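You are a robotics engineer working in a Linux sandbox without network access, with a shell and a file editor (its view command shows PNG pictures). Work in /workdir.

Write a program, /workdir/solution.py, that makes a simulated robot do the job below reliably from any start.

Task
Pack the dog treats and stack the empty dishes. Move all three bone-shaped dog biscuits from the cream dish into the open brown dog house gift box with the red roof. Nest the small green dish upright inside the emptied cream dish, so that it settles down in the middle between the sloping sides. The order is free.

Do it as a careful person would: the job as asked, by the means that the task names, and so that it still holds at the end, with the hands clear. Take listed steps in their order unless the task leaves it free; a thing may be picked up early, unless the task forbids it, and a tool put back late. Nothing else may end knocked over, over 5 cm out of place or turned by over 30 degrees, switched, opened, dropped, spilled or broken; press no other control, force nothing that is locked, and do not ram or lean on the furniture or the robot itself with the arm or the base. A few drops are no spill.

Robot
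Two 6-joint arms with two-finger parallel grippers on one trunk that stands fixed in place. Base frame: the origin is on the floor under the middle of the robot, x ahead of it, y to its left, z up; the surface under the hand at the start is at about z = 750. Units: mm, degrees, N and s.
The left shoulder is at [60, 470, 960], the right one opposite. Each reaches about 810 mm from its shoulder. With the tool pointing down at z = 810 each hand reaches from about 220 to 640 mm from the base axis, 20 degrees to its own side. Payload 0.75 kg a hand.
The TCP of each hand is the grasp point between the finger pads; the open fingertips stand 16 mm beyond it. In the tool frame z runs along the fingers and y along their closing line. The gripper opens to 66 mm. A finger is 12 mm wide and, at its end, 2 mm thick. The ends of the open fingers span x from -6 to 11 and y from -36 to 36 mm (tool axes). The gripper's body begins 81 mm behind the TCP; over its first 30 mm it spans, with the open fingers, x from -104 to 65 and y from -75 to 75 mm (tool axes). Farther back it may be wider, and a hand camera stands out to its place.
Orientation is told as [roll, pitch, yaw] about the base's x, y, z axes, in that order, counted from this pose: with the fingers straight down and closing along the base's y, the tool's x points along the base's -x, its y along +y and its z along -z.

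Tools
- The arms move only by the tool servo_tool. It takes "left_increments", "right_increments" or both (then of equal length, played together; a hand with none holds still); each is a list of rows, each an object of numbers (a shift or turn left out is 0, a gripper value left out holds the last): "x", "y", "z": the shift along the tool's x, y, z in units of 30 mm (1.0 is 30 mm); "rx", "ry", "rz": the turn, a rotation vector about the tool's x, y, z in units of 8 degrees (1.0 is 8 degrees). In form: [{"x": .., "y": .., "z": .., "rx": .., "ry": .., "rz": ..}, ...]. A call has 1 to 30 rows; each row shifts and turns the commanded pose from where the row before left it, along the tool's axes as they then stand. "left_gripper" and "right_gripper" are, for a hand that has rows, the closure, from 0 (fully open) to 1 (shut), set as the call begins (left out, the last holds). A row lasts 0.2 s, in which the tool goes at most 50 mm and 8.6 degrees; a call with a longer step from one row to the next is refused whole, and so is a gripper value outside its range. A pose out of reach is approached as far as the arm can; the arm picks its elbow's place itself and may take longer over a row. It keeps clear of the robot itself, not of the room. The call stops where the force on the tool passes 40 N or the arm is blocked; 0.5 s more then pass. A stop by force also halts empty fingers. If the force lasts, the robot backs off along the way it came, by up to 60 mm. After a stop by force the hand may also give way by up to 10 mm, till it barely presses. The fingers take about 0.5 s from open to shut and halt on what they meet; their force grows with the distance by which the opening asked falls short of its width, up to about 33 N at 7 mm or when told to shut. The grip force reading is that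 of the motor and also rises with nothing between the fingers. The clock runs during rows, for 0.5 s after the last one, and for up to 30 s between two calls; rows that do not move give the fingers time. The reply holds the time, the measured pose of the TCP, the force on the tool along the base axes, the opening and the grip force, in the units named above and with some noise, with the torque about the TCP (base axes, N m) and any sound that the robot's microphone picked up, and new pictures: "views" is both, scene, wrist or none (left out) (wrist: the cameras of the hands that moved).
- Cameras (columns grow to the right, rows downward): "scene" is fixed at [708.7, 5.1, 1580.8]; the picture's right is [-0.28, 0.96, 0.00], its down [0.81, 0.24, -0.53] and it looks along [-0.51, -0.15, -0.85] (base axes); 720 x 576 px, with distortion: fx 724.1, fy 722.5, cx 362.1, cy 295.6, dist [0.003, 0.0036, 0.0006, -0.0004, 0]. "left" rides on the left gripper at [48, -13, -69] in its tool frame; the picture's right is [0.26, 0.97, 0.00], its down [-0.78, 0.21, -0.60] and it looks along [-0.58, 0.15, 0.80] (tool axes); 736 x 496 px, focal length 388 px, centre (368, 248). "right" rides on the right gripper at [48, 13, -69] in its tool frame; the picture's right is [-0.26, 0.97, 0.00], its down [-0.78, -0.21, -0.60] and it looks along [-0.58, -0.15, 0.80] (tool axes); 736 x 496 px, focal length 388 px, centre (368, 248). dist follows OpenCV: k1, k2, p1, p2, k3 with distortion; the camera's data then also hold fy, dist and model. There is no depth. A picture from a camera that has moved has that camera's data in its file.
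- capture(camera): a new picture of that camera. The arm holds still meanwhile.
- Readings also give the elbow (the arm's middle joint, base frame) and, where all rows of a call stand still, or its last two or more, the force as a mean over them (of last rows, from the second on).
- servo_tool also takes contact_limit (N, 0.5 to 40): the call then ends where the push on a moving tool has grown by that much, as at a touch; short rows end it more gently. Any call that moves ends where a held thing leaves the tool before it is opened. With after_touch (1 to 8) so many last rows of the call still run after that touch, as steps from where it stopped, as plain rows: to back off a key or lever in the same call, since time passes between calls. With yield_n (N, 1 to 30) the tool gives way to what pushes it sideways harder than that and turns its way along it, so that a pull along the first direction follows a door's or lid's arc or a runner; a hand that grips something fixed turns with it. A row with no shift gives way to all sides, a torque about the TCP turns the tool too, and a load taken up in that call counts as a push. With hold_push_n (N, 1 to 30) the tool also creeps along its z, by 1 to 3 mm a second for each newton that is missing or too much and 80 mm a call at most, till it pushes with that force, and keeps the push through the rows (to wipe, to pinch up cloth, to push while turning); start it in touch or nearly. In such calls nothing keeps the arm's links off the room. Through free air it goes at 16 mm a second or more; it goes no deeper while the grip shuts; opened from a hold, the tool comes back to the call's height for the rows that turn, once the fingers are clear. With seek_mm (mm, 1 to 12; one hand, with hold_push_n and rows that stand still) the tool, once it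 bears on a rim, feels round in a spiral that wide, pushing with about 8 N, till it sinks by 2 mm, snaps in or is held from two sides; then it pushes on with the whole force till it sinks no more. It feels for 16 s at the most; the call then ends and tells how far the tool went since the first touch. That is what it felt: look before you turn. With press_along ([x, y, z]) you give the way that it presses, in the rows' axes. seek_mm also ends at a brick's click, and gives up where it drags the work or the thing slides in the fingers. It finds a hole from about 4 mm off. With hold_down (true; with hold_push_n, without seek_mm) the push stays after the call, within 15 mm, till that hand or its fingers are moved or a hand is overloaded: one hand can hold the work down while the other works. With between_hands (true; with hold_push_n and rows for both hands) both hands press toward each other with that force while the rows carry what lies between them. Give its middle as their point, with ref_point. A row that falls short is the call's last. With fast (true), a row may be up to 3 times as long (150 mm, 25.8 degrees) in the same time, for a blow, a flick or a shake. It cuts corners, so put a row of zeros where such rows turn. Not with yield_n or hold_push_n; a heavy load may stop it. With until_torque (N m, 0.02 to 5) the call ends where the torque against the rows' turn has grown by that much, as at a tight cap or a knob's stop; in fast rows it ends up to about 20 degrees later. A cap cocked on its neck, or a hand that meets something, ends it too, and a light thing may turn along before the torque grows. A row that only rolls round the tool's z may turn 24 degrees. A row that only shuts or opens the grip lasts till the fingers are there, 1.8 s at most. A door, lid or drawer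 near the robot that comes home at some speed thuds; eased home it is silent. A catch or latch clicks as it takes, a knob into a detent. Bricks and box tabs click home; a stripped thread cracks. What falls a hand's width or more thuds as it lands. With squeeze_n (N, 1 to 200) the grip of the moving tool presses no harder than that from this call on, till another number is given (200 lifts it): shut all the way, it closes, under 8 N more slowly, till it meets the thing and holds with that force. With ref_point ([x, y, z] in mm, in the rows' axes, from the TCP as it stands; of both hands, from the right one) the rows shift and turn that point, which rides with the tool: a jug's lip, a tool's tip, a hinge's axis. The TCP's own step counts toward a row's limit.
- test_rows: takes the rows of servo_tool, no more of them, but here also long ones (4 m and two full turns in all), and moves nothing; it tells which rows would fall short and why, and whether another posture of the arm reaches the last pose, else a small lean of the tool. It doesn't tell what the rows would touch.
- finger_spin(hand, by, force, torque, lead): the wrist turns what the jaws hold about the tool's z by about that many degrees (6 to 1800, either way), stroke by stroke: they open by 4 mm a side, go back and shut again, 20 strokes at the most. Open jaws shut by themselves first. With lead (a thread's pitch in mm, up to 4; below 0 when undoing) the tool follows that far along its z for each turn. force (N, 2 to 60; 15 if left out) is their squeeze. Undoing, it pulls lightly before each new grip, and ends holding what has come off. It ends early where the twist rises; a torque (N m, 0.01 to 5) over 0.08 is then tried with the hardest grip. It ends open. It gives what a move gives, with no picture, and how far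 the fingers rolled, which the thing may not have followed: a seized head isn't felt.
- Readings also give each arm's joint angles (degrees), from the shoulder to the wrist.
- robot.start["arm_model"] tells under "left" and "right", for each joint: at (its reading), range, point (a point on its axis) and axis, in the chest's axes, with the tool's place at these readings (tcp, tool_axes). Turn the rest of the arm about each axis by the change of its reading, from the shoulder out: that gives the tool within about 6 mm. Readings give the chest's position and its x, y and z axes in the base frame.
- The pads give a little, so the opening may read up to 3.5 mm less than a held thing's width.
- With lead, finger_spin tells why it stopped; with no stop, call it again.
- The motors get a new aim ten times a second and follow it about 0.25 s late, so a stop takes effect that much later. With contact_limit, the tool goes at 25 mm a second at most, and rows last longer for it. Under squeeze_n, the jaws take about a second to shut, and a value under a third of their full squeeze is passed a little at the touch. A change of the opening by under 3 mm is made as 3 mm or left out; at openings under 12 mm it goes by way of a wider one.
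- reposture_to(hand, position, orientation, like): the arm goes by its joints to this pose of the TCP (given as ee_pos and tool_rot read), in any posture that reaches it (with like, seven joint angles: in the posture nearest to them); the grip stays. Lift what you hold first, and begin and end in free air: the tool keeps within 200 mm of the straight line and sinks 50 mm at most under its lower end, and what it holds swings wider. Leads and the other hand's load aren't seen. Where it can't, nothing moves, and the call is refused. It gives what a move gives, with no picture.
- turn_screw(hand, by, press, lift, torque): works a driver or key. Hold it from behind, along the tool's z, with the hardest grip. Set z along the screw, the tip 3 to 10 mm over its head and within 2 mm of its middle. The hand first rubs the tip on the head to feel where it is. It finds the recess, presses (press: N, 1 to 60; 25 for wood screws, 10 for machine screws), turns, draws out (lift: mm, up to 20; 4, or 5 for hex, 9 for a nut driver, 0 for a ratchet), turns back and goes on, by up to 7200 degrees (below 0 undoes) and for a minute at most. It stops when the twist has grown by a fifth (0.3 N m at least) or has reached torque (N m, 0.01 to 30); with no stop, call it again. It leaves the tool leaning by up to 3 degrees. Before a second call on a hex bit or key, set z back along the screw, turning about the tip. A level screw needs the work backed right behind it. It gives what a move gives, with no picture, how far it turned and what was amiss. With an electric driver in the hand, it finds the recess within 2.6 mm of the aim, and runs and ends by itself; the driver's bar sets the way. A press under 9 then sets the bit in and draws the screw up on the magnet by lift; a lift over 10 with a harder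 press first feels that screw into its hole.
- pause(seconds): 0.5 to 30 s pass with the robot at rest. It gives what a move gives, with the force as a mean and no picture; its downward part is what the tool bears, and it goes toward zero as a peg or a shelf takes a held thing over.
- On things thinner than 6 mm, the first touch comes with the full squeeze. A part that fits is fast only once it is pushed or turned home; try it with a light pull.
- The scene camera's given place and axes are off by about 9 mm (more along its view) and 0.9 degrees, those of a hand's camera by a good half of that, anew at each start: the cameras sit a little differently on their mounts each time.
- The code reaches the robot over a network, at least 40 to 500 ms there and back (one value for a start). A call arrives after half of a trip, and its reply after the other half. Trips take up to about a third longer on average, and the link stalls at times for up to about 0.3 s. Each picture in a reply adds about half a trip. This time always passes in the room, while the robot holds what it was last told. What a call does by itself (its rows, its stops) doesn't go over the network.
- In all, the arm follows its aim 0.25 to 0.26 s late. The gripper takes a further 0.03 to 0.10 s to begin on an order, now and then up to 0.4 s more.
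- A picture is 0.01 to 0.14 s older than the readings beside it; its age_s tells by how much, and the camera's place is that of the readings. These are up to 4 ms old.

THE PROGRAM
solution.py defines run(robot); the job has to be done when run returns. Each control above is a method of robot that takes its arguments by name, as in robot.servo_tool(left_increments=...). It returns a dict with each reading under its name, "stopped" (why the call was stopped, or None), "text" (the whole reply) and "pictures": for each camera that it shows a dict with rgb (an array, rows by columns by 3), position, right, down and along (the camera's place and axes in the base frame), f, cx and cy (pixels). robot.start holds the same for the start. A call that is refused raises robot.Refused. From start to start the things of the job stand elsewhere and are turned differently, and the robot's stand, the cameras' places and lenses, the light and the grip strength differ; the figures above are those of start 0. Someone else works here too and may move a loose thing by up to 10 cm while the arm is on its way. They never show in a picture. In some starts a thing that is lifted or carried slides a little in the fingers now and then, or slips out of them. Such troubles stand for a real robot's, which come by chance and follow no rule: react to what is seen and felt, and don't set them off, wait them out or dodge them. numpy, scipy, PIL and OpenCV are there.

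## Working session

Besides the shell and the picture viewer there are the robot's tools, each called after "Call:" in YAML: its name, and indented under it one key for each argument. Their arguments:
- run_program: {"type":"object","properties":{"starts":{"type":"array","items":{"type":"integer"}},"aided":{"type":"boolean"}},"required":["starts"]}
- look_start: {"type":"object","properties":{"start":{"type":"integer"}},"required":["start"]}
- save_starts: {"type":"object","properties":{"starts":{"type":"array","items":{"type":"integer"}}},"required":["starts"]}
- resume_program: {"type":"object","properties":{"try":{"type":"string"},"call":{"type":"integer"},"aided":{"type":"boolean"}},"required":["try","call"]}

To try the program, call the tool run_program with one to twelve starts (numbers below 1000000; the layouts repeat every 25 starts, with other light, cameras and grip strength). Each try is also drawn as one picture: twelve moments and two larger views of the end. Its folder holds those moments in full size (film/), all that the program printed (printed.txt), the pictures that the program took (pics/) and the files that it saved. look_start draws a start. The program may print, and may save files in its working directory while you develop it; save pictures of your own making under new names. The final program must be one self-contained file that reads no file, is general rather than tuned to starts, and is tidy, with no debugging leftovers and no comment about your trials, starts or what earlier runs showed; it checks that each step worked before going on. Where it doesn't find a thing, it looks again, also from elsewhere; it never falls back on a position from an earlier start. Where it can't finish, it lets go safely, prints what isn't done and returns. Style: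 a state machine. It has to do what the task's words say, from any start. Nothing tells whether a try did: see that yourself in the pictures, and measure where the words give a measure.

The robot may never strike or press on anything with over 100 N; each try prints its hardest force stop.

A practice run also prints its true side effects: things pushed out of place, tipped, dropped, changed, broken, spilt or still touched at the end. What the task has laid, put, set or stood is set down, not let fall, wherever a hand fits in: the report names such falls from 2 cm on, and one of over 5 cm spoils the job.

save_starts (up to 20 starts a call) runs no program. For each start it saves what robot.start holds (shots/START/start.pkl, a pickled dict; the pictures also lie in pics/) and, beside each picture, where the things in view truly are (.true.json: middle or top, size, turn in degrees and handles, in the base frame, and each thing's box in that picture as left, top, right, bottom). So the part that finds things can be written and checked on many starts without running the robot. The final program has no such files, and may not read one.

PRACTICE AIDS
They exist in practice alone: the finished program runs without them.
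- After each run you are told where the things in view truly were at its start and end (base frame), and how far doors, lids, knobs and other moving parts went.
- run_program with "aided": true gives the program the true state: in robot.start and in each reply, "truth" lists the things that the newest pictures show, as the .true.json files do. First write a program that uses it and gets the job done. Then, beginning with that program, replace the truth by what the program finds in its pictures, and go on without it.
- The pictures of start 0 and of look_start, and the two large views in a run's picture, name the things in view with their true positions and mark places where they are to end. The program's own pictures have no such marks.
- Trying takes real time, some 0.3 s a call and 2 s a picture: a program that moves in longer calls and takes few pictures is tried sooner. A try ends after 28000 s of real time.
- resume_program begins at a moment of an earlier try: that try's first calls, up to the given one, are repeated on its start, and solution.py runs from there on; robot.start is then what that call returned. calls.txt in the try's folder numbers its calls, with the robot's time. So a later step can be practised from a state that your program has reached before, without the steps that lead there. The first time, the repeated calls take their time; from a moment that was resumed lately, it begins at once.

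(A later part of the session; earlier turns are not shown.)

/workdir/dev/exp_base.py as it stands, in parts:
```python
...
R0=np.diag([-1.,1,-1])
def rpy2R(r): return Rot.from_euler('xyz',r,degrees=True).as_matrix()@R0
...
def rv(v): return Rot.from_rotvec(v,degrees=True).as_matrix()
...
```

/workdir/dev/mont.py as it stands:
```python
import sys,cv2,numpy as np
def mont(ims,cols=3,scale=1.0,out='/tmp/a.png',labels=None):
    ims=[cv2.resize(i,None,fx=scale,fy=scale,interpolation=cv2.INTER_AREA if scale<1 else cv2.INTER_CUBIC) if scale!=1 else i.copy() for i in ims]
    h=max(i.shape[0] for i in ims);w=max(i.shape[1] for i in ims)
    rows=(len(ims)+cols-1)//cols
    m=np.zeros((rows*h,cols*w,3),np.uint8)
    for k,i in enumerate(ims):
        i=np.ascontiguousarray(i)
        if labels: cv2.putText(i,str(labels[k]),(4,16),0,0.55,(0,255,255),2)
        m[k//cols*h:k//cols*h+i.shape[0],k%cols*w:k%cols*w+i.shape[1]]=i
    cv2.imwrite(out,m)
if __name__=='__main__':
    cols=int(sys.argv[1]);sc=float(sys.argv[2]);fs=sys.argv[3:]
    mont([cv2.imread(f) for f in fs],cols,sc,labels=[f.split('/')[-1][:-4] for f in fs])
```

View /tmp/a.png

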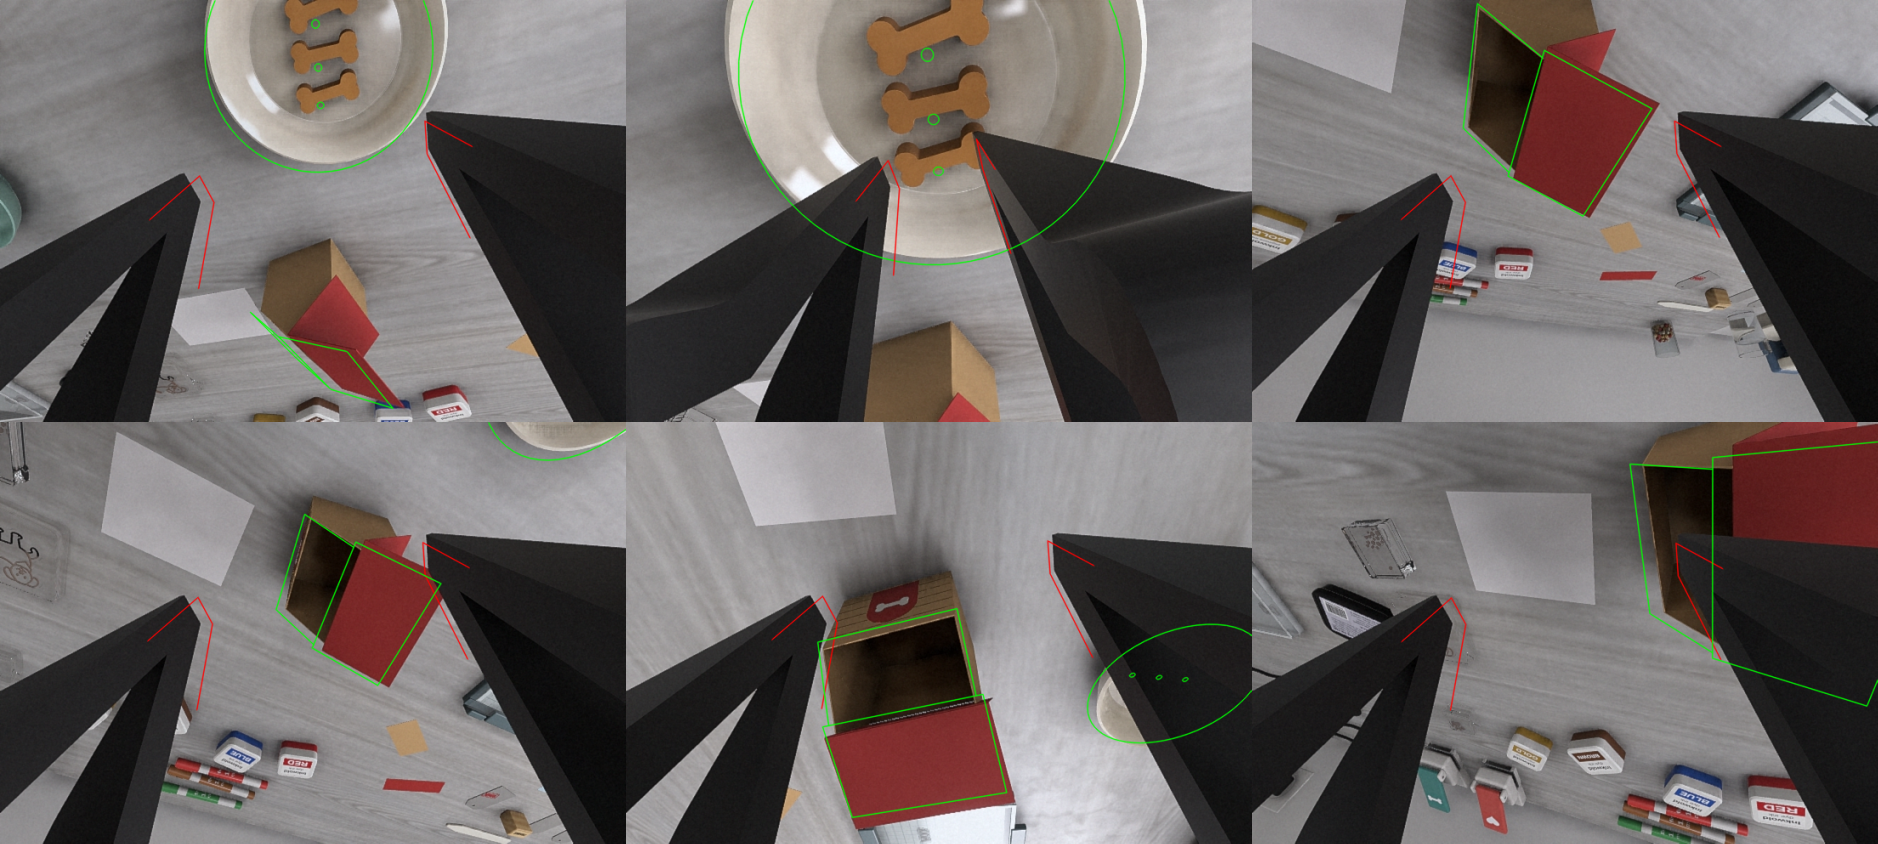

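```bash
cd /workdir; cat > dev/kin.py <<'E'
import numpy as np
from exp_base import rv,vec,rpy2R,R0
UP=np.hypot(300,60);UA=np.degrees(np.arctan2(60,300));FA=300.;TL=199.7
RT=np.array([[0,0,1],[0,1,0],[-1,0,0.]])
def sg(h): return 1 if h=='right' else -1
def fk(h,q):
    s=sg(h);S=np.array([60,-470*s,960.])
    A=rv([0,0,s*q[0]]);B=A@rv([0,q[1],0]);E=S+B@[60,0,300]
    C=B@rv([0,q[2]-90,0]);W=E+C@[FA,0,0]
    R=C@rv([s*q[3],0,0])@rv([0,q[4],0])@rv([s*q[5],0,0])@RT
    return W+R[:,2]*TL,R
def ik(h,p,R):
    s=sg(h);W=p-R[:,2]*TL-np.array([60,-470*s,960.])
    az=np.degrees(np.arctan2(W[1],W[0]));r=np.hypot(W[0],W[1]);d=np.hypot(r,W[2])
    if d>UP+FA: return None
    a=np.degrees(np.arccos((UP**2+d*d-FA**2)/(2*UP*d)));b=np.degrees(np.arccos((UP**2+FA**2-d*d)/(2*UP*FA)))
    q1=np.degrees(np.arctan2(r,W[2]))-a-UA;q2=180-b+UA
    M=(rv([0,0,az])@rv([0,q1+q2-90,0])).T@R@RT.T
    q4=np.degrees(np.arccos(M[0,0]));q3=np.degrees(np.arctan2(M[1,0],-M[2,0]));q5=np.degrees(np.arctan2(M[0,1],M[0,2]))
    return np.array([s*az,q1,q2,s*q3,q4,s*q5])
E
python3 - <<'E'
from dev.util import *
from kin import *
np.set_printoptions(precision=2,suppress=True,linewidth=200)
L=pickle.load(open('runs/003_start0/log.pkl','rb'))[1:-2]+pickle.load(open('runs/004_start0/log.pkl','rb'))[1:15]
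prev=None
for l in L:
    h=l['h'];o=l['o'];q=np.delete(o[h+'_joint angles'],2)
    p,R=fk(h,q);pm=np.array(o[h+'_ee_pos']);Rm=rpy2R(o[h+'_tool_rot'])
    qc=ik(h,l['cp'],l['cR']);qm=ik(h,pm,Rm)
    print(h[0],'fk',p-pm,'dqc',(qc-prev) if prev is not None else '','q-qc',q-qc);prev=qc
E
```

```text
l fk [ 0.26 -0.11  0.05] dqc  q-qc [-0.01  0.73 -0.43  0.3  -0.21  0.09]
r fk [ 0.49  0.05 -0.09] dqc [ -3.04  13.65 -17.21   0.     3.56  -3.04] q-qc [ 0.03  0.38 -0.41 -0.1   0.33 -0.17]
r fk [-0.1   0.27 -0.24] dqc [ 17.57  12.82   4.42   0.   -17.24  17.57] q-qc [-0.24 -0.44 -0.14 -0.1   0.57 -0.34]
r fk [ 0.08  0.48 -0.27] dqc [0. 0. 0. 0. 0. 0.] q-qc [-0.14 -0.34 -0.24 -0.1   0.47 -0.24]
r fk [-0.02  0.17  0.  ] dqc [-0.21  0.23 -0.34  0.    0.11 -0.21] q-qc [ 0.06 -0.47  0.11 -0.1   0.36 -0.04]
r fk [-0.21  0.78 -0.28] dqc [-0.21  0.24 -0.35  0.    0.11 -0.21] q-qc [ 0.17 -0.41  0.05 -0.1   0.25  0.07]
r fk [-0.26  0.57  0.09] dqc [-0.21  0.24 -0.35  0.    0.11 -0.21] q-qc [ 0.18 -0.54  0.2  -0.1   0.14  0.08]
r fk [ 0.33 -0.09 -0.31] dqc [-0.2   0.24 -0.35  0.    0.11 -0.2 ] q-qc [ 0.18 -0.48  0.35 -0.2   0.03  0.08]
r fk [0.02 0.31 0.13] dqc [-0.2   0.24 -0.35  0.    0.11 -0.2 ] q-qc [ 0.19 -0.52  0.31 -0.2  -0.08  0.09]
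r fk [0.38 0.43 0.27] dqc [-0.2   0.24 -0.36  0.    0.12 -0.2 ] q-qc [ 0.19 -0.56  0.26 -0.2  -0.1  -0.01]
r fk [ 0.17  0.32 -0.57] dqc [ 0.2  -0.24  0.36  0.   -0.12  0.2 ] q-qc [-0.01 -0.22 -0.09 -0.2   0.02 -0.21]
r fk [ 0.41  0.11 -0.67] dqc [ 0.2  -0.24  0.35  0.   -0.11  0.2 ] q-qc [-0.12  0.02 -0.45 -0.2   0.13 -0.32]
r fk [ 0.33  0.06 -0.29] dqc [ 0.2  -0.24  0.35  0.   -0.11  0.2 ] q-qc [-0.12  0.26 -0.4  -0.2   0.14 -0.32]
r fk [ 0.39  0.15 -0.59] dqc [ 0.21 -0.24  0.35  0.   -0.11  0.21] q-qc [-0.13  0.49 -0.65 -0.2   0.25 -0.23]
r fk [0.17 0.4  0.01] dqc [ 0.21 -0.24  0.35  0.   -0.11  0.21] q-qc [-0.14  0.73 -0.59 -0.2   0.36 -0.24]
r fk [ 0.33  0.34 -0.49] dqc [ 0.21 -0.23  0.34  0.   -0.11  0.21] q-qc [-0.14  0.96 -0.64 -0.2   0.27 -0.24]
r fk [ 0.21  0.16 -0.78] dqc [ 0.   -0.11 -0.24  0.    0.35  0.  ] q-qc [-0.14  1.07 -0.29 -0.2  -0.08 -0.24]
r fk [0.32 0.01 0.07] dqc [ 0.   -0.11 -0.24  0.    0.35  0.  ] q-qc [-0.14  1.08 -0.05 -0.2  -0.03 -0.24]
r fk [0.6  0.26 0.28] dqc [ 0.   -0.1  -0.25  0.    0.35  0.  ] q-qc [-0.14  1.18  0.1  -0.2  -0.18 -0.24]
r fk [0.62 0.17 0.1 ] dqc [ 0.   -0.1  -0.25  0.    0.35 -0.  ] q-qc [-0.14  1.28  0.34 -0.2  -0.23 -0.24]
r fk [0.61 0.44 0.1 ] dqc [ 0.   -0.1  -0.25  0.    0.35  0.  ] q-qc [-0.14  1.38  0.1  -0.2  -0.08 -0.24]
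r fk [ 0.33  0.04 -0.37] dqc [ 0.   -0.1  -0.25  0.    0.35  0.  ] q-qc [-0.14  1.48  0.35 -0.2  -0.13 -0.24]
r fk [ 0.46 -0.15  0.56] dqc [ 0.    0.1   0.25  0.   -0.35  0.  ] q-qc [-0.14  1.28 -0.1  -0.2   0.32 -0.24]
r fk [ 0.44 -0.06  0.13] dqc [ 0.    0.1   0.25  0.   -0.35 -0.  ] q-qc [-0.14  1.18 -0.36 -0.2   0.37 -0.24]
r fk [0.08 0.58 0.11] dqc [ 0.    0.1   0.25  0.   -0.35  0.  ] q-qc [-0.04  1.08 -0.6  -0.2   0.32 -0.24]
r fk [ 0.04  0.79 -0.21] dqc [ 0.    0.1   0.25  0.   -0.35  0.  ] q-qc [-0.04  0.98 -0.65 -0.2   0.27 -0.24]
r fk [-0.07  0.37 -0.31] dqc [ 0.    0.11  0.24  0.   -0.35  0.  ] q-qc [-0.04  0.87 -0.49 -0.2   0.32 -0.24]
r fk [-0.12  0.27 -0.12] dqc [ 0.    0.11  0.24  0.   -0.35 -0.  ] q-qc [-0.04  0.76 -0.54 -0.2   0.27 -0.24]
r fk [ 0.3   0.44 -0.02] dqc [ 0.18  0.28 -0.41  0.    0.13  0.18] q-qc [-0.22  0.49 -0.13 -0.2   0.04 -0.32]
r fk [-0.04  0.12 -0.22] dqc [ 0.17  0.28 -0.41  0.    0.13  0.17] q-qc [-0.19  0.21  0.28 -0.2   0.01 -0.39]
r fk [ 0.09 -0.19 -0.52] dqc [ 0.17  0.28 -0.41  0.    0.13  0.17] q-qc [-0.17 -0.07  0.39 -0.2  -0.12 -0.37]
r fk [ 0.02  0.4  -0.41] dqc [ 0.17  0.28 -0.41  0.    0.13  0.17] q-qc [-0.14 -0.35  0.31 -0.2  -0.15 -0.34]
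r fk [ 0.17  0.1  -0.18] dqc [ 0.17  0.28 -0.42  0.    0.13  0.17] q-qc [-0.21 -0.44  0.32 -0.2  -0.19 -0.41]
r fk [-0.17  0.37 -0.49] dqc [ 0.17  0.28 -0.42  0.    0.14  0.17] q-qc [-0.08 -0.42  0.34 -0.2  -0.12 -0.28]
r fk [ 0.04  0.65 -0.08] dqc [-0.17 -0.28  0.42  0.   -0.14 -0.17] q-qc [ 0.09 -0.14 -0.18 -0.2   0.01 -0.11]
r fk [-0.1   0.6  -0.09] dqc [-0.17 -0.28  0.42  0.   -0.13 -0.17] q-qc [ 0.16  0.15 -0.49 -0.2   0.15  0.06]
r fk [ 0.12  0.19 -0.1 ] dqc [-0.17 -0.28  0.41  0.   -0.13 -0.17] q-qc [ 0.13  0.43 -0.71 -0.2   0.28  0.03]
r fk [ 0.42  0.18 -0.11] dqc [-0.17 -0.28  0.41  0.   -0.13 -0.17] q-qc [ 0.11  0.71 -0.72 -0.2   0.31  0.01]
r fk [ 0.12  0.44 -0.7 ] dqc [-0.17 -0.28  0.41  0.   -0.13 -0.17] q-qc [ 0.18  0.99 -0.53 -0.2   0.24  0.08]
r fk [ 0.27  0.22 -0.68] dqc [-0.18 -0.28  0.41  0.   -0.13 -0.18] q-qc [ 0.16  1.26 -0.54 -0.2   0.27  0.16]
r fk [ 0.26  0.1  -0.31] dqc [ 13.11  24.28 -29.88   0.     5.61  13.11] q-qc [-0.15 -0.51  0.65 -0.3  -0.14 -0.25]
r fk [-0.63  0.33 -0.39] dqc [ 0.    2.99  4.45  0.   -7.43  0.  ] q-qc [-0.05 -0.2  -0.6  -0.6   0.3  -0.15]
r fk [-0.14  0.55 -0.57] dqc [ 0.    3.24  2.08  0.   -5.32 -0.  ] q-qc [-0.05 -0.34 -0.47 -0.7   0.21  0.25]
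r fk [-0.54  0.58 -0.28] dqc [0. 0. 0. 0. 0. 0.] q-qc [-0.05 -0.24 -0.37 -0.6   0.11  0.05]
r fk [-0.13  0.71  0.35] dqc [0. 0. 0. 0. 0. 0.] q-qc [-0.05 -0.24 -0.17 -0.6  -0.09  0.05]
r fk [ 0.01  0.46 -0.47] dqc [  0.    -7.75 -13.45   0.    21.2    0.  ] q-qc [-0.05  2.31  0.37 -0.6  -0.18  0.05]
r fk [ 0.14 -0.29 -0.2 ] dqc [-16.27  -9.82  19.06  -0.68 -29.23 -61.02] q-qc [ 0.22  2.13 -0.79 -0.72  0.85  0.57]
l fk [ 0.27 -0.1   0.38] dqc [-16.42 -42.46  33.46   0.68  28.99  28.32] q-qc [-0.16  0.49 -0.14  0.5  -0.34  0.04]
r fk [ 0.3  -0.13  0.11] dqc [  2.2   10.69 -18.87   6.89 -36.37 -39.99] q-qc [ 0.25  1.2  -0.37 -0.49  0.53  0.53]
r fk [-0.04  0.43  0.01] dqc [  4.73  30.65 -46.31  -2.64  -5.94  10.29] q-qc [ 0.01 -0.16 -0.36 -0.36  0.77 -0.06]
r fk [ 0.09  0.43 -0.79] dqc [0. 0. 0. 0. 0. 0.] q-qc [ 0.01  0.14 -0.76 -0.36  0.97 -0.06]
r fk [ 0.14  0.39 -0.09] dqc [ 0.  0.  0.  0.  0. 30.] q-qc [ 0.01  0.14 -0.46 -0.06  0.57 -0.66]
r fk [0.15 0.1  0.15] dqc [ 0.  0.  0.  0.  0. 30.] q-qc [ 0.01  0.14 -0.56 -0.06  0.37 -0.56]
r fk [ 0.71  0.26 -0.62] dqc [ 0.  0.  0.  0.  0. 30.] q-qc [ 0.01  0.24 -0.36 -0.26  0.37 -0.06]
r fk [ 0.44 -0.11  0.17] dqc [   0.    0.    0.    0.    0. -180.] q-qc [ 0.01  0.24 -0.26 -0.26  0.37  0.44]
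r fk [ 0.33 -0.15  0.27] dqc [ 0.  0.  0.  0.  0. 90.] q-qc [ 0.01  0.24 -0.56 -0.16  0.57 -0.26]
r fk [0.13 0.13 0.66] dqc [  1.27 -11.18  29.21  -4.26  48.12   7.9 ] q-qc [ 0.05  1.52 -0.57 -0.1  -0.25 -0.25]
r fk [ 0.34 -0.   -0.19] dqc [  5.78  22.77 -19.61   0.    -3.16  -9.22] q-qc [-0.14 -0.34  0.34 -0.2  -0.09  0.26]
r fk [ 0.21 -0.31 -0.43] dqc [ -3.75   2.97   2.34   0.    -5.31 -48.75] q-qc [ 0.11 -0.42 -0.5  -0.3   0.22  0.21]
r fk [ 0.1   0.42 -0.39] dqc [ -1.66  -2.44   8.25   0.    -5.81 -13.66] q-qc [ 0.17  2.12 -0.45 -0.2   0.03  0.37]
r fk [ 0.14  0.03 -0.35] dqc [  3.31  11.22 -20.66   0.     9.44   3.31] q-qc [-0.04 -0.7   1.01 -0.3  -0.51 -0.04]
```

```bash
cd /workdir; cat > dev/arm0.py <<'E'
import numpy as np, pickle
from scipy.spatial.transform import Rotation as Rot
np.set_printoptions(precision=1,suppress=True,linewidth=200)
R0=np.diag([-1.,1,-1])
def rpy2R(r): return Rot.from_euler('xyz',r,degrees=True).as_matrix()@R0
def R2rpy(R): return Rot.from_matrix(R@R0).as_euler('xyz',degrees=True)
def rv(v): return Rot.from_rotvec(v,degrees=True).as_matrix()
def vec(R): return Rot.from_matrix(R).as_rotvec(degrees=True)
LOG=[]
def save(): pickle.dump(LOG,open('log.pkl','wb'))
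E
sed -n '3,$p' dev/kin.py >> dev/arm0.py
cat >> dev/arm0.py <<'E'
class Arm:
    def __init__(s,robot,h):
        s.r=robot;s.h=h;s.read(robot.start);s.cp=s.p.copy();s.cR=s.R.copy()
        s.off=np.array([[-.17,-2.0,-.4,-.3,-.35,-.3],[.17,.45,.55,.3,.2,.3]])
    def read(s,o):
        s.o=o;s.p=np.array(o[s.h+'_ee_pos']);s.R=rpy2R(o[s.h+'_tool_rot']);s.f=np.array(o[s.h+'_wrist_force']);s.q=ik(s.h,s.p,s.R)
    def send(s,poses,grip=None,still=0,views=None,**kw):
        rows=[];p,R=s.cp,s.cR
        for pk,Rk in poses:
            t=R.T@(pk-p)/30;w=vec(R.T@Rk)/8
            rows.append({k:float(v) for k,v in zip(('x','y','z','rx','ry','rz'),(*t,*w))});p,R=pk,Rk
        rows+=[{}]*still
        if grip is not None: kw[s.h+'_gripper']=grip
        for i in range(0,len(rows),30):
            k=dict(kw)
            if views and i+30>=len(rows): k['views']=views
            o=s.r.servo_tool(**{s.h+'_increments':rows[i:i+30]},**k)
            if o['stopped']: break
        s.read(o);s.cp=p;s.cR=R
        return o
    def go(s,p,R,step=20,turn=5,tag='',**kw):
        p=np.array(p,float);w=vec(s.R.T@R)
        n=int(max(1,np.ceil(np.linalg.norm(p-s.p)/step),np.ceil(np.linalg.norm(w)/turn)))
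        qs=[ik(s.h,s.p+(p-s.p)*k/n,s.R@rv(w*k/n)) for k in range(1,n+1)]
        o=ik(s.h,s.cp,s.cR)-s.q;anchor=s.q.copy();poses=[];d=np.zeros(6);q0=s.q.copy()
        for q in qs:
            mv=np.abs(q-anchor)>0.08
            for j in np.flatnonzero(mv):
                d[j]=np.sign(q[j]-anchor[j]);o[j]=s.off[int(d[j]>0),j];anchor[j]=q[j]
            poses.append(fk(s.h,anchor+o))
        r=s.send(poses,**kw)
        oo=ik(s.h,s.cp,s.cR)-s.q
        for j in range(6):
            if d[j]: s.off[int(d[j]>0),j]+=0.5*(oo[j]-s.off[int(d[j]>0),j])
        with np.printoptions(precision=2): dq=str(qs[-1]-q0)+' eq '+str(s.q-qs[-1])
        print(f"{tag} t={r['time_s']}",p,'err',s.p-p,'rot',vec(s.R@R.T),'F',s.f,'op',r[s.h+'_opening'],r[s.h+'_grasp_force'],'dq',dq,r['stopped'] or '')
        LOG.append(dict(tag=tag,h=s.h,cp=s.cp,cR=s.cR,o=r,p=p,R=R))
        return r
    def to(s,p,R,n=3,tol=0.8,views=None,**kw):
        for i in range(n):
            r=s.go(p,R,**kw)
            if np.linalg.norm(s.p-p)<tol: break
        if views: r=s.send([],still=1,views=views);LOG.append(dict(tag='pic',h=s.h,o=r))
        return r
E
cat > dev/e3.py <<'E'
def run(robot):
    LOG.append(dict(tag='start',o=robot.start))
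    a=Arm(robot,'right'); b=Arm(robot,'left')
    b.go([300,330,1050],R0)
    a.to([318,-3,850],R0,grip=0.2,views='wrist')
    a.to([318,-3,800],R0,views='wrist')
    a.to([318,-3,785],R0,views='wrist')
    for z in range(782,766,-2): a.go([318,-3,z],R0,tag='dn')
    o=a.send([],grip=1,still=6,squeeze_n=10,views='wrist');print(o['text'])
    a.to([318,-3,800],R0,views='wrist')
    a.to([318,-3,900],R0)
    R=rv([12,0,0])@rpy2R([0,-8,102])
    a.to([480,-90,900],R,views='both')
    a.to([492,-80,865],R,views='both')
    o=a.send([],grip=0.3,still=4,views='both');print(o['text'])
    a.to([470,-110,920],R,views='both')
    save()
E
cat dev/arm0.py dev/e3.py > solution.py
```

```text
(no output)
```

Call:
run_program:
  starts: [0]

```text
start 0: the program ran to its end; ended at 51 s after 41 calls; force stops 0; side effects: none; picture: runs/005_start0/film.png
truly, at the start (base frame, mm): dog biscuit middle [278.0, 4.0, 761.0], turned -87.0 degrees; dog house gift box middle [491.0, -55.0, 794.0], turned 12.0 degrees; dog biscuit middle [300.0, 0.0, 761.0], turned -94.0 degrees; dog biscuit middle [322.0, -4.0, 761.0], turned -88.0 degrees; bead dish middle [321.0, -293.0, 765.0], turned -139.0 degrees; treat dish middle [300.0, 0.0, 766.0], turned -90.0 degrees; gift box roof middle [487.0, -34.0, 850.0], turned to 200.0 degrees (shut 0.0, open 200.0); small acrylic block middle [536.0, -320.0, 762.0], turned -85.0 degrees; stamping platform lid middle [495.0, 240.0, 764.0], turned to -0.3 degrees (shut 0.0, open 180.0); stamping platform middle [499.0, 240.0, 759.0], turned -90.0 degrees; woof word stamp middle [515.0, 235.0, 760.0], turned 90.0 degrees; white card scrap middle [533.0, -190.0, 750.0], its own corners [[491.0, -135.0, 750.0], [491.0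, -243.0, 750.0], [575.0, -244.0, 750.0], [575.0, -136.0, 750.0]], 100% lying open; dog stamp middle [622.0, -302.0, 769.0], turned -90.0 degrees; large acrylic block middle [623.0, -303.0, 758.0], turned 90.0 degrees; black ink pad middle [629.0, -404.0, 760.0], turned -109.0 degrees; black ink pad lid middle [629.0, -404.0, 755.0], turned -109.0 degrees
truly, at the end (base frame, mm): dog biscuit middle [278.0, 0.0, 761.0], turned -87.0 degrees; dog house gift box middle [491.0, -55.0, 794.0], turned 12.0 degrees; dog biscuit middle [300.0, -4.0, 761.0], turned -94.0 degrees; dog biscuit middle [491.0, -74.0, 755.0], turned 17.0 degrees; bead dish middle [321.0, -293.0, 765.0], turned -139.0 degrees; treat dish middle [300.0, -6.0, 766.0], turned -90.0 degrees; gift box roof middle [487.0, -34.0, 850.0], turned to 200.0 degrees (shut 0.0, open 200.0); white card scrap middle [533.0, -190.0, 750.0], its own corners [[491.0, -135.0, 750.0], [491.0, -243.0, 750.0], [575.0, -244.0, 750.0], [575.0, -136.0, 750.0]], 100% lying open; small acrylic block middle [536.0, -320.0, 762.0], turned -85.0 degrees; dog stamp middle [622.0, -302.0, 769.0], turned -90.0 degrees; large acrylic block middle [623.0, -303.0, 758.0], turned 90.0 degrees; brown ink pad lid middle [772.0, -138.0, 768.0], turned -57.0 degrees; brown ink pad middle [772.0, -138.0, 760.0], turned -57.0 degrees; cream card middle [440.0, 430.0, 750.0], its own corners [[400.0, 480.0, 750.0], [407.0, 375.0, 750.0], [481.0, 380.0, 750.0], [473.0, 485.0, 750.0]], 100% lying open; stamping platform lid middle [495.0, 240.0, 764.0], turned to -0.3 degrees (shut 0.0, open 180.0); black ink pad middle [629.0, -404.0, 760.0], turned -109.0 degrees
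truly, parts that move: gift box roof turns from 0 (shut) to 200 (open) degrees: 200 at the start, 200 to 200 on the way, 200 at the end; stamping platform lid turns from 0 (shut) to 180 (open) degrees: -0.3 at the start, -0.3 to -0.3 on the way, -0.3 at the end
0.   -0.15 -0.03] 
 t=38.7 [480. -90. 900.] err [-1.2 -0.3 -3.7] rot [-0.2  0.7 -0.1] F [-18.7 -12.3  -2.1] op 35.5 9.3 dq [ -24.8    -0.57    3.34   18.33  -12.36 -132.63] eq [-0.03  0.39 -0.01  0.23  0.25  0.08] 
 t=39.5 [480. -90. 900.] err [ 1.5 -0.4  0.3] rot [-0.2 -0.2  0.1] F [ 2.4  1.3 -7.4] op 35.5 9.4 dq [ 0.03 -0.39  0.01 -0.23 -0.25 -0.08] eq [-0.04  0.18 -0.43 -0.29  0.21 -0.02] 
 t=40.4 [480. -90. 900.] err [1.5 0.  2. ] rot [ 0.1 -0.3  0. ] F [21.1 16.4 -1.5] op 35.5 9.4 dq [ 0.04 -0.18  0.43  0.29 -0.21  0.02] eq [-0.04 -0.05 -0.3  -0.16  0.05 -0.03] 
 t=42.4 [492. -80. 865.] err [-0.8  0.8 -2.1] rot [-0.   0.4  0.1] F [-16.6 -13.7   1. ] op 35.5 9.1 dq [ 0.12  5.86 -3.5   0.24 -1.86 -0.43] eq [ 0.03  0.39 -0.32  0.22  0.3  -0.05] 
 t=43.3 [492. -80. 865.] err [ 0.3  1.3 -1.6] rot [ 0.1 -0.2  0.1] F [21.  14.4 -3.2] op 35.5 9.8 dq [-0.03 -0.39  0.32 -0.22 -0.3   0.05] eq [ 0.1   0.17  0.03  0.03 -0.44 -0.13] 
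 t=44.1 [492. -80. 865.] err [ 0.7 -1.1  0.5] rot [ 0.  -0.2  0. ] F [20.6 16.5 -4.5] op 35.5 9.9 dq [-0.1  -0.17 -0.03 -0.03  0.44  0.13] eq [-0.11 -0.16  0.19 -0.05 -0.13 -0.15] 
time_s: 46.7
left_ee_pos: [294.1, 334.1, 1055.6]
left_tool_rot: [-1.3, -0.8, -0.2]
left_wrist_force: [2.9, -1.2, 0.2]
left_mean force: [2.4, -1.52, -0.19]
left_wrist_torque: [0.02, -0.03, 0.02]
left_opening: 66.0
left_grasp_force: 0.1
left_joint angles: [29.6, -17.6, 0.0, 109.2, 0.7, 87.1, 29.3]
left_elbow: [31.1, 487.0, 1264.0]
right_ee_pos: [491.6, -82.1, 865.8]
right_tool_rot: [-2.4, -19.6, 102.7]
right_wrist_force: [8.9, 8.5, -5.4]
right_mean force: [9.83, 7.94, -5.3]
right_wrist_torque: [0.16, -0.12, -0.06]
right_opening: 46.5
right_grasp_force: 0.1
right_joint angles: [36.2, 44.6, 0.0, 60.3, 18.5, 65.8, -72.4]
right_elbow: [263.9, -320.0, 1132.2]
right joints allow a turn about the tool's z of: [240.0, -100.0]
chest position: [-0.1, 0.1, 960.0]
chest axes: [[1.0, 0.0, 0.0], [0.0, 1.0, 0.0], [0.0, 0.0, 1.0]]
 t=48.3 [ 470. -110.  920.] err [0.  0.8 1.2] rot [ 0.  -0.3  0.1] F [17.6 13.8 -2. ] op 46.5 0.0 dq [ -1.1  -10.92   9.12  -0.03   1.77  -0.43] eq [ 0.11 -0.1  -0.06 -0.13 -0.08  0.04] 
 t=49.2 [ 470. -110.  920.] err [-1.8 -0.5 -2.6] rot [-0.2  0.6  0.2] F [-8.7 -4.2  1.2] op 46.5 0.0 dq [-0.11  0.1   0.06  0.13  0.08 -0.04] eq [-0.02  0.18  0.17  0.22  0.27 -0.17] 
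 t=50.0 [ 470. -110.  920.] err [ 0.9 -0.8  0.5] rot [-0.2 -0.3 -0. ] F [ 5.1  3.2 -5.4] op 46.5 0.0 dq [ 0.02 -0.18 -0.17 -0.22 -0.27  0.17] eq [-0.02 -0.09  0.01 -0.32 -0.09  0.05]
```

```bash
cd /workdir; grep " t=" runs/005_start0/printed.txt | cut -c1-215 | head -30; grep -n "right_opening\|right_grasp" runs/005_start0/printed.txt; ls runs/005_start0/pics/*right.png; python3 dev/mont.py 3 0.8 $(ls runs/005_start0/pics/*right.png | tail -n +3 | head -6)
```

```text
 t=3.4 [ 300.  330. 1050.] err [-3.   1.9  5.1] rot [-1.2 -0.9 -0.3] F [10.2 -6.3  3.4] op 66.0 0.0 dq [-23.88 -42.69  50.12   0.03  -8.15 -23.87] eq [-0.46 -1.61  0.51  0.6  -0.27 -0.8 ] 
 t=7.7 [318.  -3. 850.] err [ 1.2 -1.2  0.5] rot [-0.2 -0.3 -0.1] F [-10.5 -19.5  -1. ] op 53.0 0.0 dq [ 28.83  41.04 -23.    -0.04 -18.49  29.03] eq [-0.04 -0.12  0.12 -0.38  0.03  0.17] 
 t=8.5 [318.  -3. 850.] err [ 1.2 -0.1 -0.4] rot [-0.4 -0.2  0.1] F [-10.3 -20.2  -0.1] op 53.0 0.1 dq [ 0.04  0.12 -0.12  0.38 -0.03 -0.17] eq [ 0.02  0.33 -0.54 -0.39  0.46  0.03] 
 t=9.3 [318.  -3. 850.] err [-0.9 -0.6 -2.8] rot [-0.3 -0.   0.2] F [11.7 22.8 -3.2] op 53.0 0.1 dq [-0.02 -0.33  0.54  0.39 -0.46 -0.03] eq [ 0.11  0.19  0.21 -0.15 -0.14 -0.05] 
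 t=11.5 [318.  -3. 800.] err [0.6 0.8 0.6] rot [0.  0.  0.1] F [0.9 3.2 5.1] op 53.0 0.0 dq [-0.1   3.97  2.19  0.1  -6.33 -0.04] eq [-0.01  0.15 -0.42  0.    0.27 -0.11] 
 t=12.4 [318.  -3. 800.] err [ 0.9 -0.1 -0.9] rot [-0.1  0.  -0.2] F [10.3 18.1 -5.2] op 53.0 0.1 dq [ 0.01 -0.15  0.42  0.   -0.27  0.11] eq [-0.07  0.22 -0.24 -0.05  0.11  0.15] 
 t=13.2 [318.  -3. 800.] err [ 0.7 -0.4 -1. ] rot [-0.1  0.  -0.3] F [11.8 21.4 -5.3] op 53.0 0.1 dq [ 0.07 -0.22  0.24  0.05 -0.11 -0.15] eq [-0.07  0.15 -0.09 -0.05  0.02  0.25] 
 t=15.0 [318.  -3. 785.] err [ 0.8 -1.   0.4] rot [ 0.  -0.1  0.1] F [1.8 3.2 4.4] op 53.0 0.0 dq [ 0.07  1.3   0.42  0.05 -1.81 -0.25] eq [-0.09 -0.17  0.25 -0.1  -0.13 -0.15] 
 t=15.8 [318.  -3. 785.] err [-0.3 -0.6 -1.4] rot [-0.4  0.2  0.1] F [ -9.1 -18.8   3.4] op 53.0 0.1 dq [ 0.09  0.17 -0.25  0.1   0.13  0.15] eq [ 0.    0.32 -0.33 -0.02  0.46 -0.09] 
 t=16.6 [318.  -3. 785.] err [-1.  -0.5 -1.9] rot [-0.1  0.  -0.4] F [12.  21.1 -6.7] op 53.0 0.1 dq [-0.   -0.32  0.33  0.02 -0.46  0.09] eq [ 0.09  0.06  0.28 -0.05 -0.25  0.51] 
dn t=18.4 [318.  -3. 782.] err [ 0.1 -0.8  0.2] rot [-0.1 -0.   0.1] F [-10.5 -18.3   2.8] op 53.0 0.0 dq [-0.1   0.38 -0.41  0.1   0.08 -0.54] eq [-0.03 -0.09  0.14 -0.05  0.04 -0.11] 
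dn t=19.2 [318.  -3. 780.] err [1.7 1.4 1.6] rot [ 0.4 -0.3  0. ] F [-2.3 -1.7  4.9] op 53.0 0.0 dq [ 0.03  0.29 -0.1   0.05 -0.27  0.11] eq [-0.06 -0.09 -0.15 -0.08 -0.25 -0.03] 
dn t=20.1 [318.  -3. 778.] err [ 0.8 -1.1 -0.3] rot [ 0.   0.  -0.2] F [-2.4 -3.2  3.3] op 53.0 0.0 dq [0.06 0.29 0.18 0.08 0.02 0.03] eq [-0.13 -0.08  0.23 -0.   -0.15  0.07] 
dn t=20.9 [318.  -3. 776.] err [-0.3 -1.6 -0.8] rot [-0.5  0.2 -0.1] F [ -9.5 -18.6   3.4] op 53.0 0.1 dq [ 0.13  0.29 -0.21  0.   -0.08 -0.07] eq [-0.03  0.15 -0.12 -0.07  0.51  0.1 ] 
dn t=21.9 [318.  -3. 774.] err [ 0.3 -0.2 -0.7] rot [0.  0.  0.1] F [3.1 3.8 4. ] op 53.0 0.0 dq [ 0.03  0.06  0.14  0.07 -0.73 -0.1 ] eq [-0.04  0.07  0.02 -0.   -0.08 -0.14] 
dn t=22.7 [318.  -3. 772.] err [ 0.2 -0.1  1.1] rot [ 0.  -0.1  0.1] F [2.  1.7 6.9] op 53.0 0.1 dq [ 0.04  0.14  0.    0.   -0.14  0.14] eq [ 0.01 -0.14  0.05 -0.1   0.04 -0.05] 
dn t=23.6 [318.  -3. 770.] err [0.3 0.2 3. ] rot [ 0.1 -0.1  0.1] F [-0.4 -1.5 10.1] op 52.5 0.1 dq [-0.01  0.35 -0.04  0.1  -0.27  0.05] eq [-0.   -0.34  0.04 -0.04  0.17 -0.08] 
dn t=24.4 [318.  -3. 768.] err [0.5 1.3 4.8] rot [ 0.4 -0.3  0.1] F [ 0.8 -1.  11.6] op 52.5 0.2 dq [ 0.    0.55 -0.02  0.04 -0.39  0.08] eq [ 0.05 -0.57  0.1  -0.08 -0.03 -0.02] 
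 t=28.8 [318.  -3. 800.] err [ 0.4  0.3 -0.7] rot [ 0.2 -0.1  0. ] F [ 2.1  4.4 -7.6] op 35.5 9.6 dq [-0.16 -2.75 -0.35 -0.03  3.76 -0.14] eq [-0.03 -0.    0.15  0.01 -0.37 -0.03] 
 t=29.6 [318.  -3. 800.] err [-0.3 -1.   0.3] rot [-0.2  0.1 -0.1] F [-1.2 -2.4 -7.6] op 35.5 9.3 dq [ 0.03  0.   -0.15 -0.01  0.37  0.03] eq [-0.02 -0.08  0.09 -0.01  0.21  0.08] 
 t=30.4 [318.  -3. 800.] err [0.8 0.5 2.1] rot [ 0.1 -0.1 -0.1] F [-2.4 -2.9 -6.6] op 35.5 9.9 dq [ 0.02  0.08 -0.09  0.01 -0.21 -0.08] eq [-0.03 -0.12 -0.21 -0.04  0.19  0.08] 
 t=33.0 [318.  -3. 900.] err [ 0.2 -0.6 -1.5] rot [0. 0. 0.] F [-0.2  0.7 -8.7] op 35.5 9.1 dq [ 0.07 -6.77 -6.84 -0.01 13.83 -0.03] eq [-0.05 -0.04  0.36  0.   -0.32 -0.05] 
 t=33.9 [318.  -3. 900.] err [-0.1 -0.7 -0.1] rot [0. 0. 0.] F [ 0.4  0.9 -8. ] op 35.5 9.7 dq [ 0.05  0.04 -0.36  0.    0.32  0.05] eq [-0.03 -0.16  0.3   0.   -0.15 -0.03] 
 t=38.7 [480. -90. 900.] err [-1.2 -0.3 -3.7] rot [-0.2  0.7 -0.1] F [-18.7 -12.3  -2.1] op 35.5 9.3 dq [ -24.8    -0.57    3.34   18.33  -12.36 -132.63] eq [-0.03  0.39 -0.01  0.23  0.25  0.08] 
 t=39.5 [480. -90. 900.] err [ 1.5 -0.4  0.3] rot [-0.2 -0.2  0.1] F [ 2.4  1.3 -7.4] op 35.5 9.4 dq [ 0.03 -0.39  0.01 -0.23 -0.25 -0.08] eq [-0.04  0.18 -0.43 -0.29  0.21 -0.02] 
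 t=40.4 [480. -90. 900.] err [1.5 0.  2. ] rot [ 0.1 -0.3  0. ] F [21.1 16.4 -1.5] op 35.5 9.4 dq [ 0.04 -0.18  0.43  0.29 -0.21  0.02] eq [-0.04 -0.05 -0.3  -0.16  0.05 -0.03] 
 t=42.4 [492. -80. 865.] err [-0.8  0.8 -2.1] rot [-0.   0.4  0.1] F [-16.6 -13.7   1. ] op 35.5 9.1 dq [ 0.12  5.86 -3.5   0.24 -1.86 -0.43] eq [ 0.03  0.39 -0.32  0.22  0.3  -0.05] 
 t=43.3 [492. -80. 865.] err [ 0.3  1.3 -1.6] rot [ 0.1 -0.2  0.1] F [21.  14.4 -3.2] op 35.5 9.8 dq [-0.03 -0.39  0.32 -0.22 -0.3   0.05] eq [ 0.1   0.17  0.03  0.03 -0.44 -0.13] 
 t=44.1 [492. -80. 865.] err [ 0.7 -1.1  0.5] rot [ 0.  -0.2  0. ] F [20.6 16.5 -4.5] op 35.5 9.9 dq [-0.1  -0.17 -0.03 -0.03  0.44  0.13] eq [-0.11 -0.16  0.19 -0.05 -0.13 -0.15] 
 t=48.3 [ 470. -110.  920.] err [0.  0.8 1.2] rot [ 0.  -0.3  0.1] F [17.6 13.8 -2. ] op 46.5 0.0 dq [ -1.1  -10.92   9.12  -0.03   1.77  -0.43] eq [ 0.11 -0.1  -0.06 -0.13 -0.08  0.04] 
34:right_opening: 35.8
35:right_grasp_force: 7.8
67:right_opening: 46.5
68:right_grasp_force: 0.1
runs/005_start0/pics/000_right.png
runs/005_start0/pics/006_right.png
runs/005_start0/pics/011_right.png
runs/005_start0/pics/015_right.png
runs/005_start0/pics/026_right.png
runs/005_start0/pics/031_right.png
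runs/005_start0/pics/039_right.png
runs/005_start0/pics/043_right.png
runs/005_start0/pics/044_right.png
runs/005_start0/pics/048_right.png
```

View /tmp/a.png

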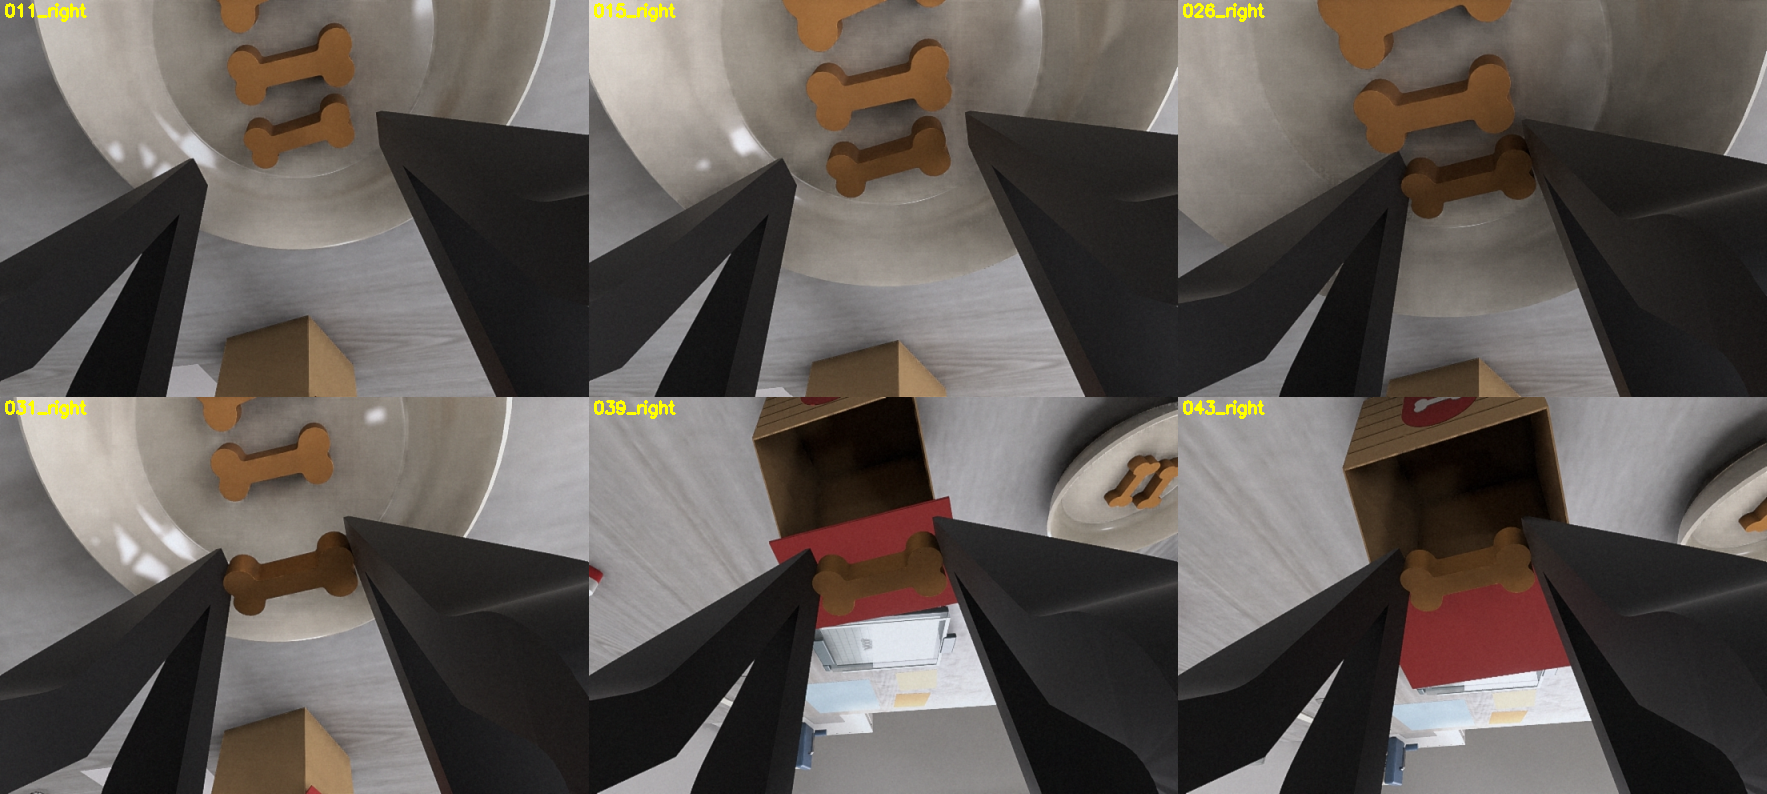

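```bash
cd /workdir; python3 - <<'E'
from dev.util import *
np.set_printoptions(precision=3,suppress=True,linewidth=200)
for s in range(0,40,3):
    st=pickle.load(open(f'shots/{s}/start.pkl','rb'))
    c=st['pictures']['scene'];out=[s,c.get('dist'),c.get('model')]
    for h in('left','right'):
        c=st['pictures'][h];p=np.array(st[h+'_ee_pos']);R=rpy2R(st[h+'_tool_rot'])
        out+=[round(c['f'],1),c['cx'],c['cy'],c['rgb'].shape[:2],c.get('dist'),np.round((c['position']-p)@R,1),c['along']@R]
    print(*out)
E
cat > dev/e4.py <<'E'
def heading(h,p):
    d=np.array(p[:2])-[60,-470*sg(h)];return np.degrees(np.arctan2(d[1],d[0]))
def aim(h,target,dist,spin,lean0=0,ahead=0):
    az=heading(h,target)
    for lean in range(lean0,70,3):
        R=rv([0,0,az])@rv([0,-lean,0])@R0@rv([0,0,spin])
        p=np.array(target)-R@np.array([-ahead,0,dist])
        q=ik(h,p,R)
        if q is not None and q[2]>32 and abs(q[5])<165 and q[4]>15: return p,R
def run(robot):
    LOG.append(dict(tag='start',o=robot.start))
    T={t['name']:t for t in robot.start['truth']}
    arms={h:Arm(robot,h) for h in('left','right')}
    park={'left':[300,330,1050],'right':[300,-330,1050]}
    for h in arms: arms[h].go(park[h],R0)
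    box=np.array(T['dog house gift box']['centre']);cr=np.array(T['treat dish']['centre']);gr=np.array(T['bead dish']['centre'])
    for h in('right','left'):
        a=arms[h]
        def shot(tag,*k,**kw):
            r=aim(h,*k,**kw)
            if r is not None: a.go(*r,tag=tag,views='wrist',still=1,step=35,turn=7)
        a.go(park[h],R0,grip=0.45,still=3,views='wrist',tag='fing')
        a.go(park[h],R0,grip=0,still=3)
        top=box+[0,0,40]
        shot('box',top,200,0,15,100)
        shot('box',top,130,0,15,40)
        shot('box',top,110,70,15,30)
        shot('box',top,110,-70,15,30)
        shot('box',top,160,-20,35,30)
        shot('cream',cr,190,0,0,80)
        shot('cream',cr,120,sg(h)*55,0,40)
        shot('cream',cr,70,sg(h)*55,0,20)
        shot('cream',cr,70,-sg(h)*35,0,20)
        shot('cream',cr,150,0,25,60)
        if h=='right':
            shot('green',gr,150,0,0,60)
            shot('green',gr,80,0,0,25)
            shot('green',gr,90,60,25,30)
            shot('green',gr,90,0,40,60)
            shot('green',gr,200,0,0,60)
        a.go(park[h],R0,step=35,turn=7)
    save()
E
cat dev/arm0.py dev/e4.py > solution.py
```

```text
0 [ 0.003  0.004  0.001 -0.     0.   ] radial 388.1 368.0 248.0 (496, 736) None [ 47.8 -11.7 -69. ] [-0.575  0.152  0.804] 388.1 368.0 248.0 (496, 736) None [ 48.2  12.5 -69.4] [-0.576 -0.153  0.803]
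3 [ 0.003  0.004  0.001 -0.     0.   ] radial 388.1 368.0 248.0 (496, 736) None [ 48.8 -12.9 -68.8] [-0.577  0.153  0.802] 388.1 368.0 248.0 (496, 736) None [ 47.7  12.3 -69.7] [-0.576 -0.153  0.803]
6 [ 0.003  0.004  0.001 -0.     0.   ] radial 388.1 368.0 248.0 (496, 736) None [ 48.8 -12.5 -68.9] [-0.576  0.154  0.803] 388.1 368.0 248.0 (496, 736) None [ 48.   12.  -69.5] [-0.576 -0.151  0.803]
9 [ 0.003  0.004  0.001 -0.     0.   ] radial 388.1 368.0 248.0 (496, 736) None [ 48.6 -13.3 -69. ] [-0.577  0.151  0.803] 388.1 368.0 248.0 (496, 736) None [ 47.5  11.9 -69.5] [-0.577 -0.153  0.802]
12 [ 0.003  0.004  0.001 -0.     0.   ] radial 388.1 368.0 248.0 (496, 736) None [ 47.8 -13.4 -69.2] [-0.577  0.152  0.803] 388.1 368.0 248.0 (496, 736) None [ 47.2  12.3 -69.4] [-0.577 -0.154  0.802]
15 [ 0.003  0.004  0.001 -0.     0.   ] radial 388.1 368.0 248.0 (496, 736) None [ 47.5 -11.3 -68.8] [-0.577  0.154  0.802] 388.1 368.0 248.0 (496, 736) None [ 48.3  13.  -69.4] [-0.577 -0.153  0.803]
18 [ 0.003  0.004  0.001 -0.     0.   ] radial 388.1 368.0 248.0 (496, 736) None [ 47.9 -13.4 -68.6] [-0.577  0.153  0.802] 388.1 368.0 248.0 (496, 736) None [ 47.5  12.1 -69.4] [-0.576 -0.152  0.803]
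21 [ 0.003  0.004  0.001 -0.     0.   ] radial 388.1 368.0 248.0 (496, 736) None [ 48.2 -12.3 -68.9] [-0.576  0.153  0.803] 388.1 368.0 248.0 (496, 736) None [ 48.3  12.1 -69.4] [-0.576 -0.153  0.803]
24 [ 0.003  0.004  0.001 -0.     0.   ] radial 388.1 368.0 248.0 (496, 736) None [ 47.5 -13.5 -69.3] [-0.576  0.15   0.803] 388.1 368.0 248.0 (496, 736) None [ 46.3  12.1 -68.3] [-0.577 -0.155  0.802]
27 [ 0.003  0.004  0.001 -0.     0.   ] radial 388.1 368.0 248.0 (496, 736) None [ 48.6 -12.9 -69. ] [-0.577  0.153  0.802] 388.1 368.0 248.0 (496, 736) None [ 47.9  12.2 -69.6] [-0.577 -0.154  0.802]
30 [ 0.003  0.004  0.001 -0.     0.   ] radial 388.1 368.0 248.0 (496, 736) None [ 47.4 -11.9 -69.1] [-0.576  0.152  0.803] 388.1 368.0 248.0 (496, 736) None [ 47.9  13.3 -69.6] [-0.576 -0.154  0.803]
33 [ 0.003  0.004  0.001 -0.     0.   ] radial 388.1 368.0 248.0 (496, 736) None [ 47.6 -13.5 -68.9] [-0.578  0.154  0.801] 388.1 368.0 248.0 (496, 736) None [ 47.4  12.9 -69.6] [-0.578 -0.15   0.802]
36 [ 0.003  0.004  0.001 -0.     0.   ] radial 388.1 368.0 248.0 (496, 736) None [ 48.4 -13.  -69. ] [-0.579  0.153  0.801] 388.1 368.0 248.0 (496, 736) None [ 47.8  12.3 -69.6] [-0.578 -0.152  0.802]
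39 [ 0.003  0.004  0.001 -0.     0.   ] radial 388.1 368.0 248.0 (496, 736) None [ 48.1 -13.8 -68.8] [-0.576  0.151  0.804] 388.1 368.0 248.0 (496, 736) None [ 47.2  12.  -69.3] [-0.575 -0.154  0.803]
```

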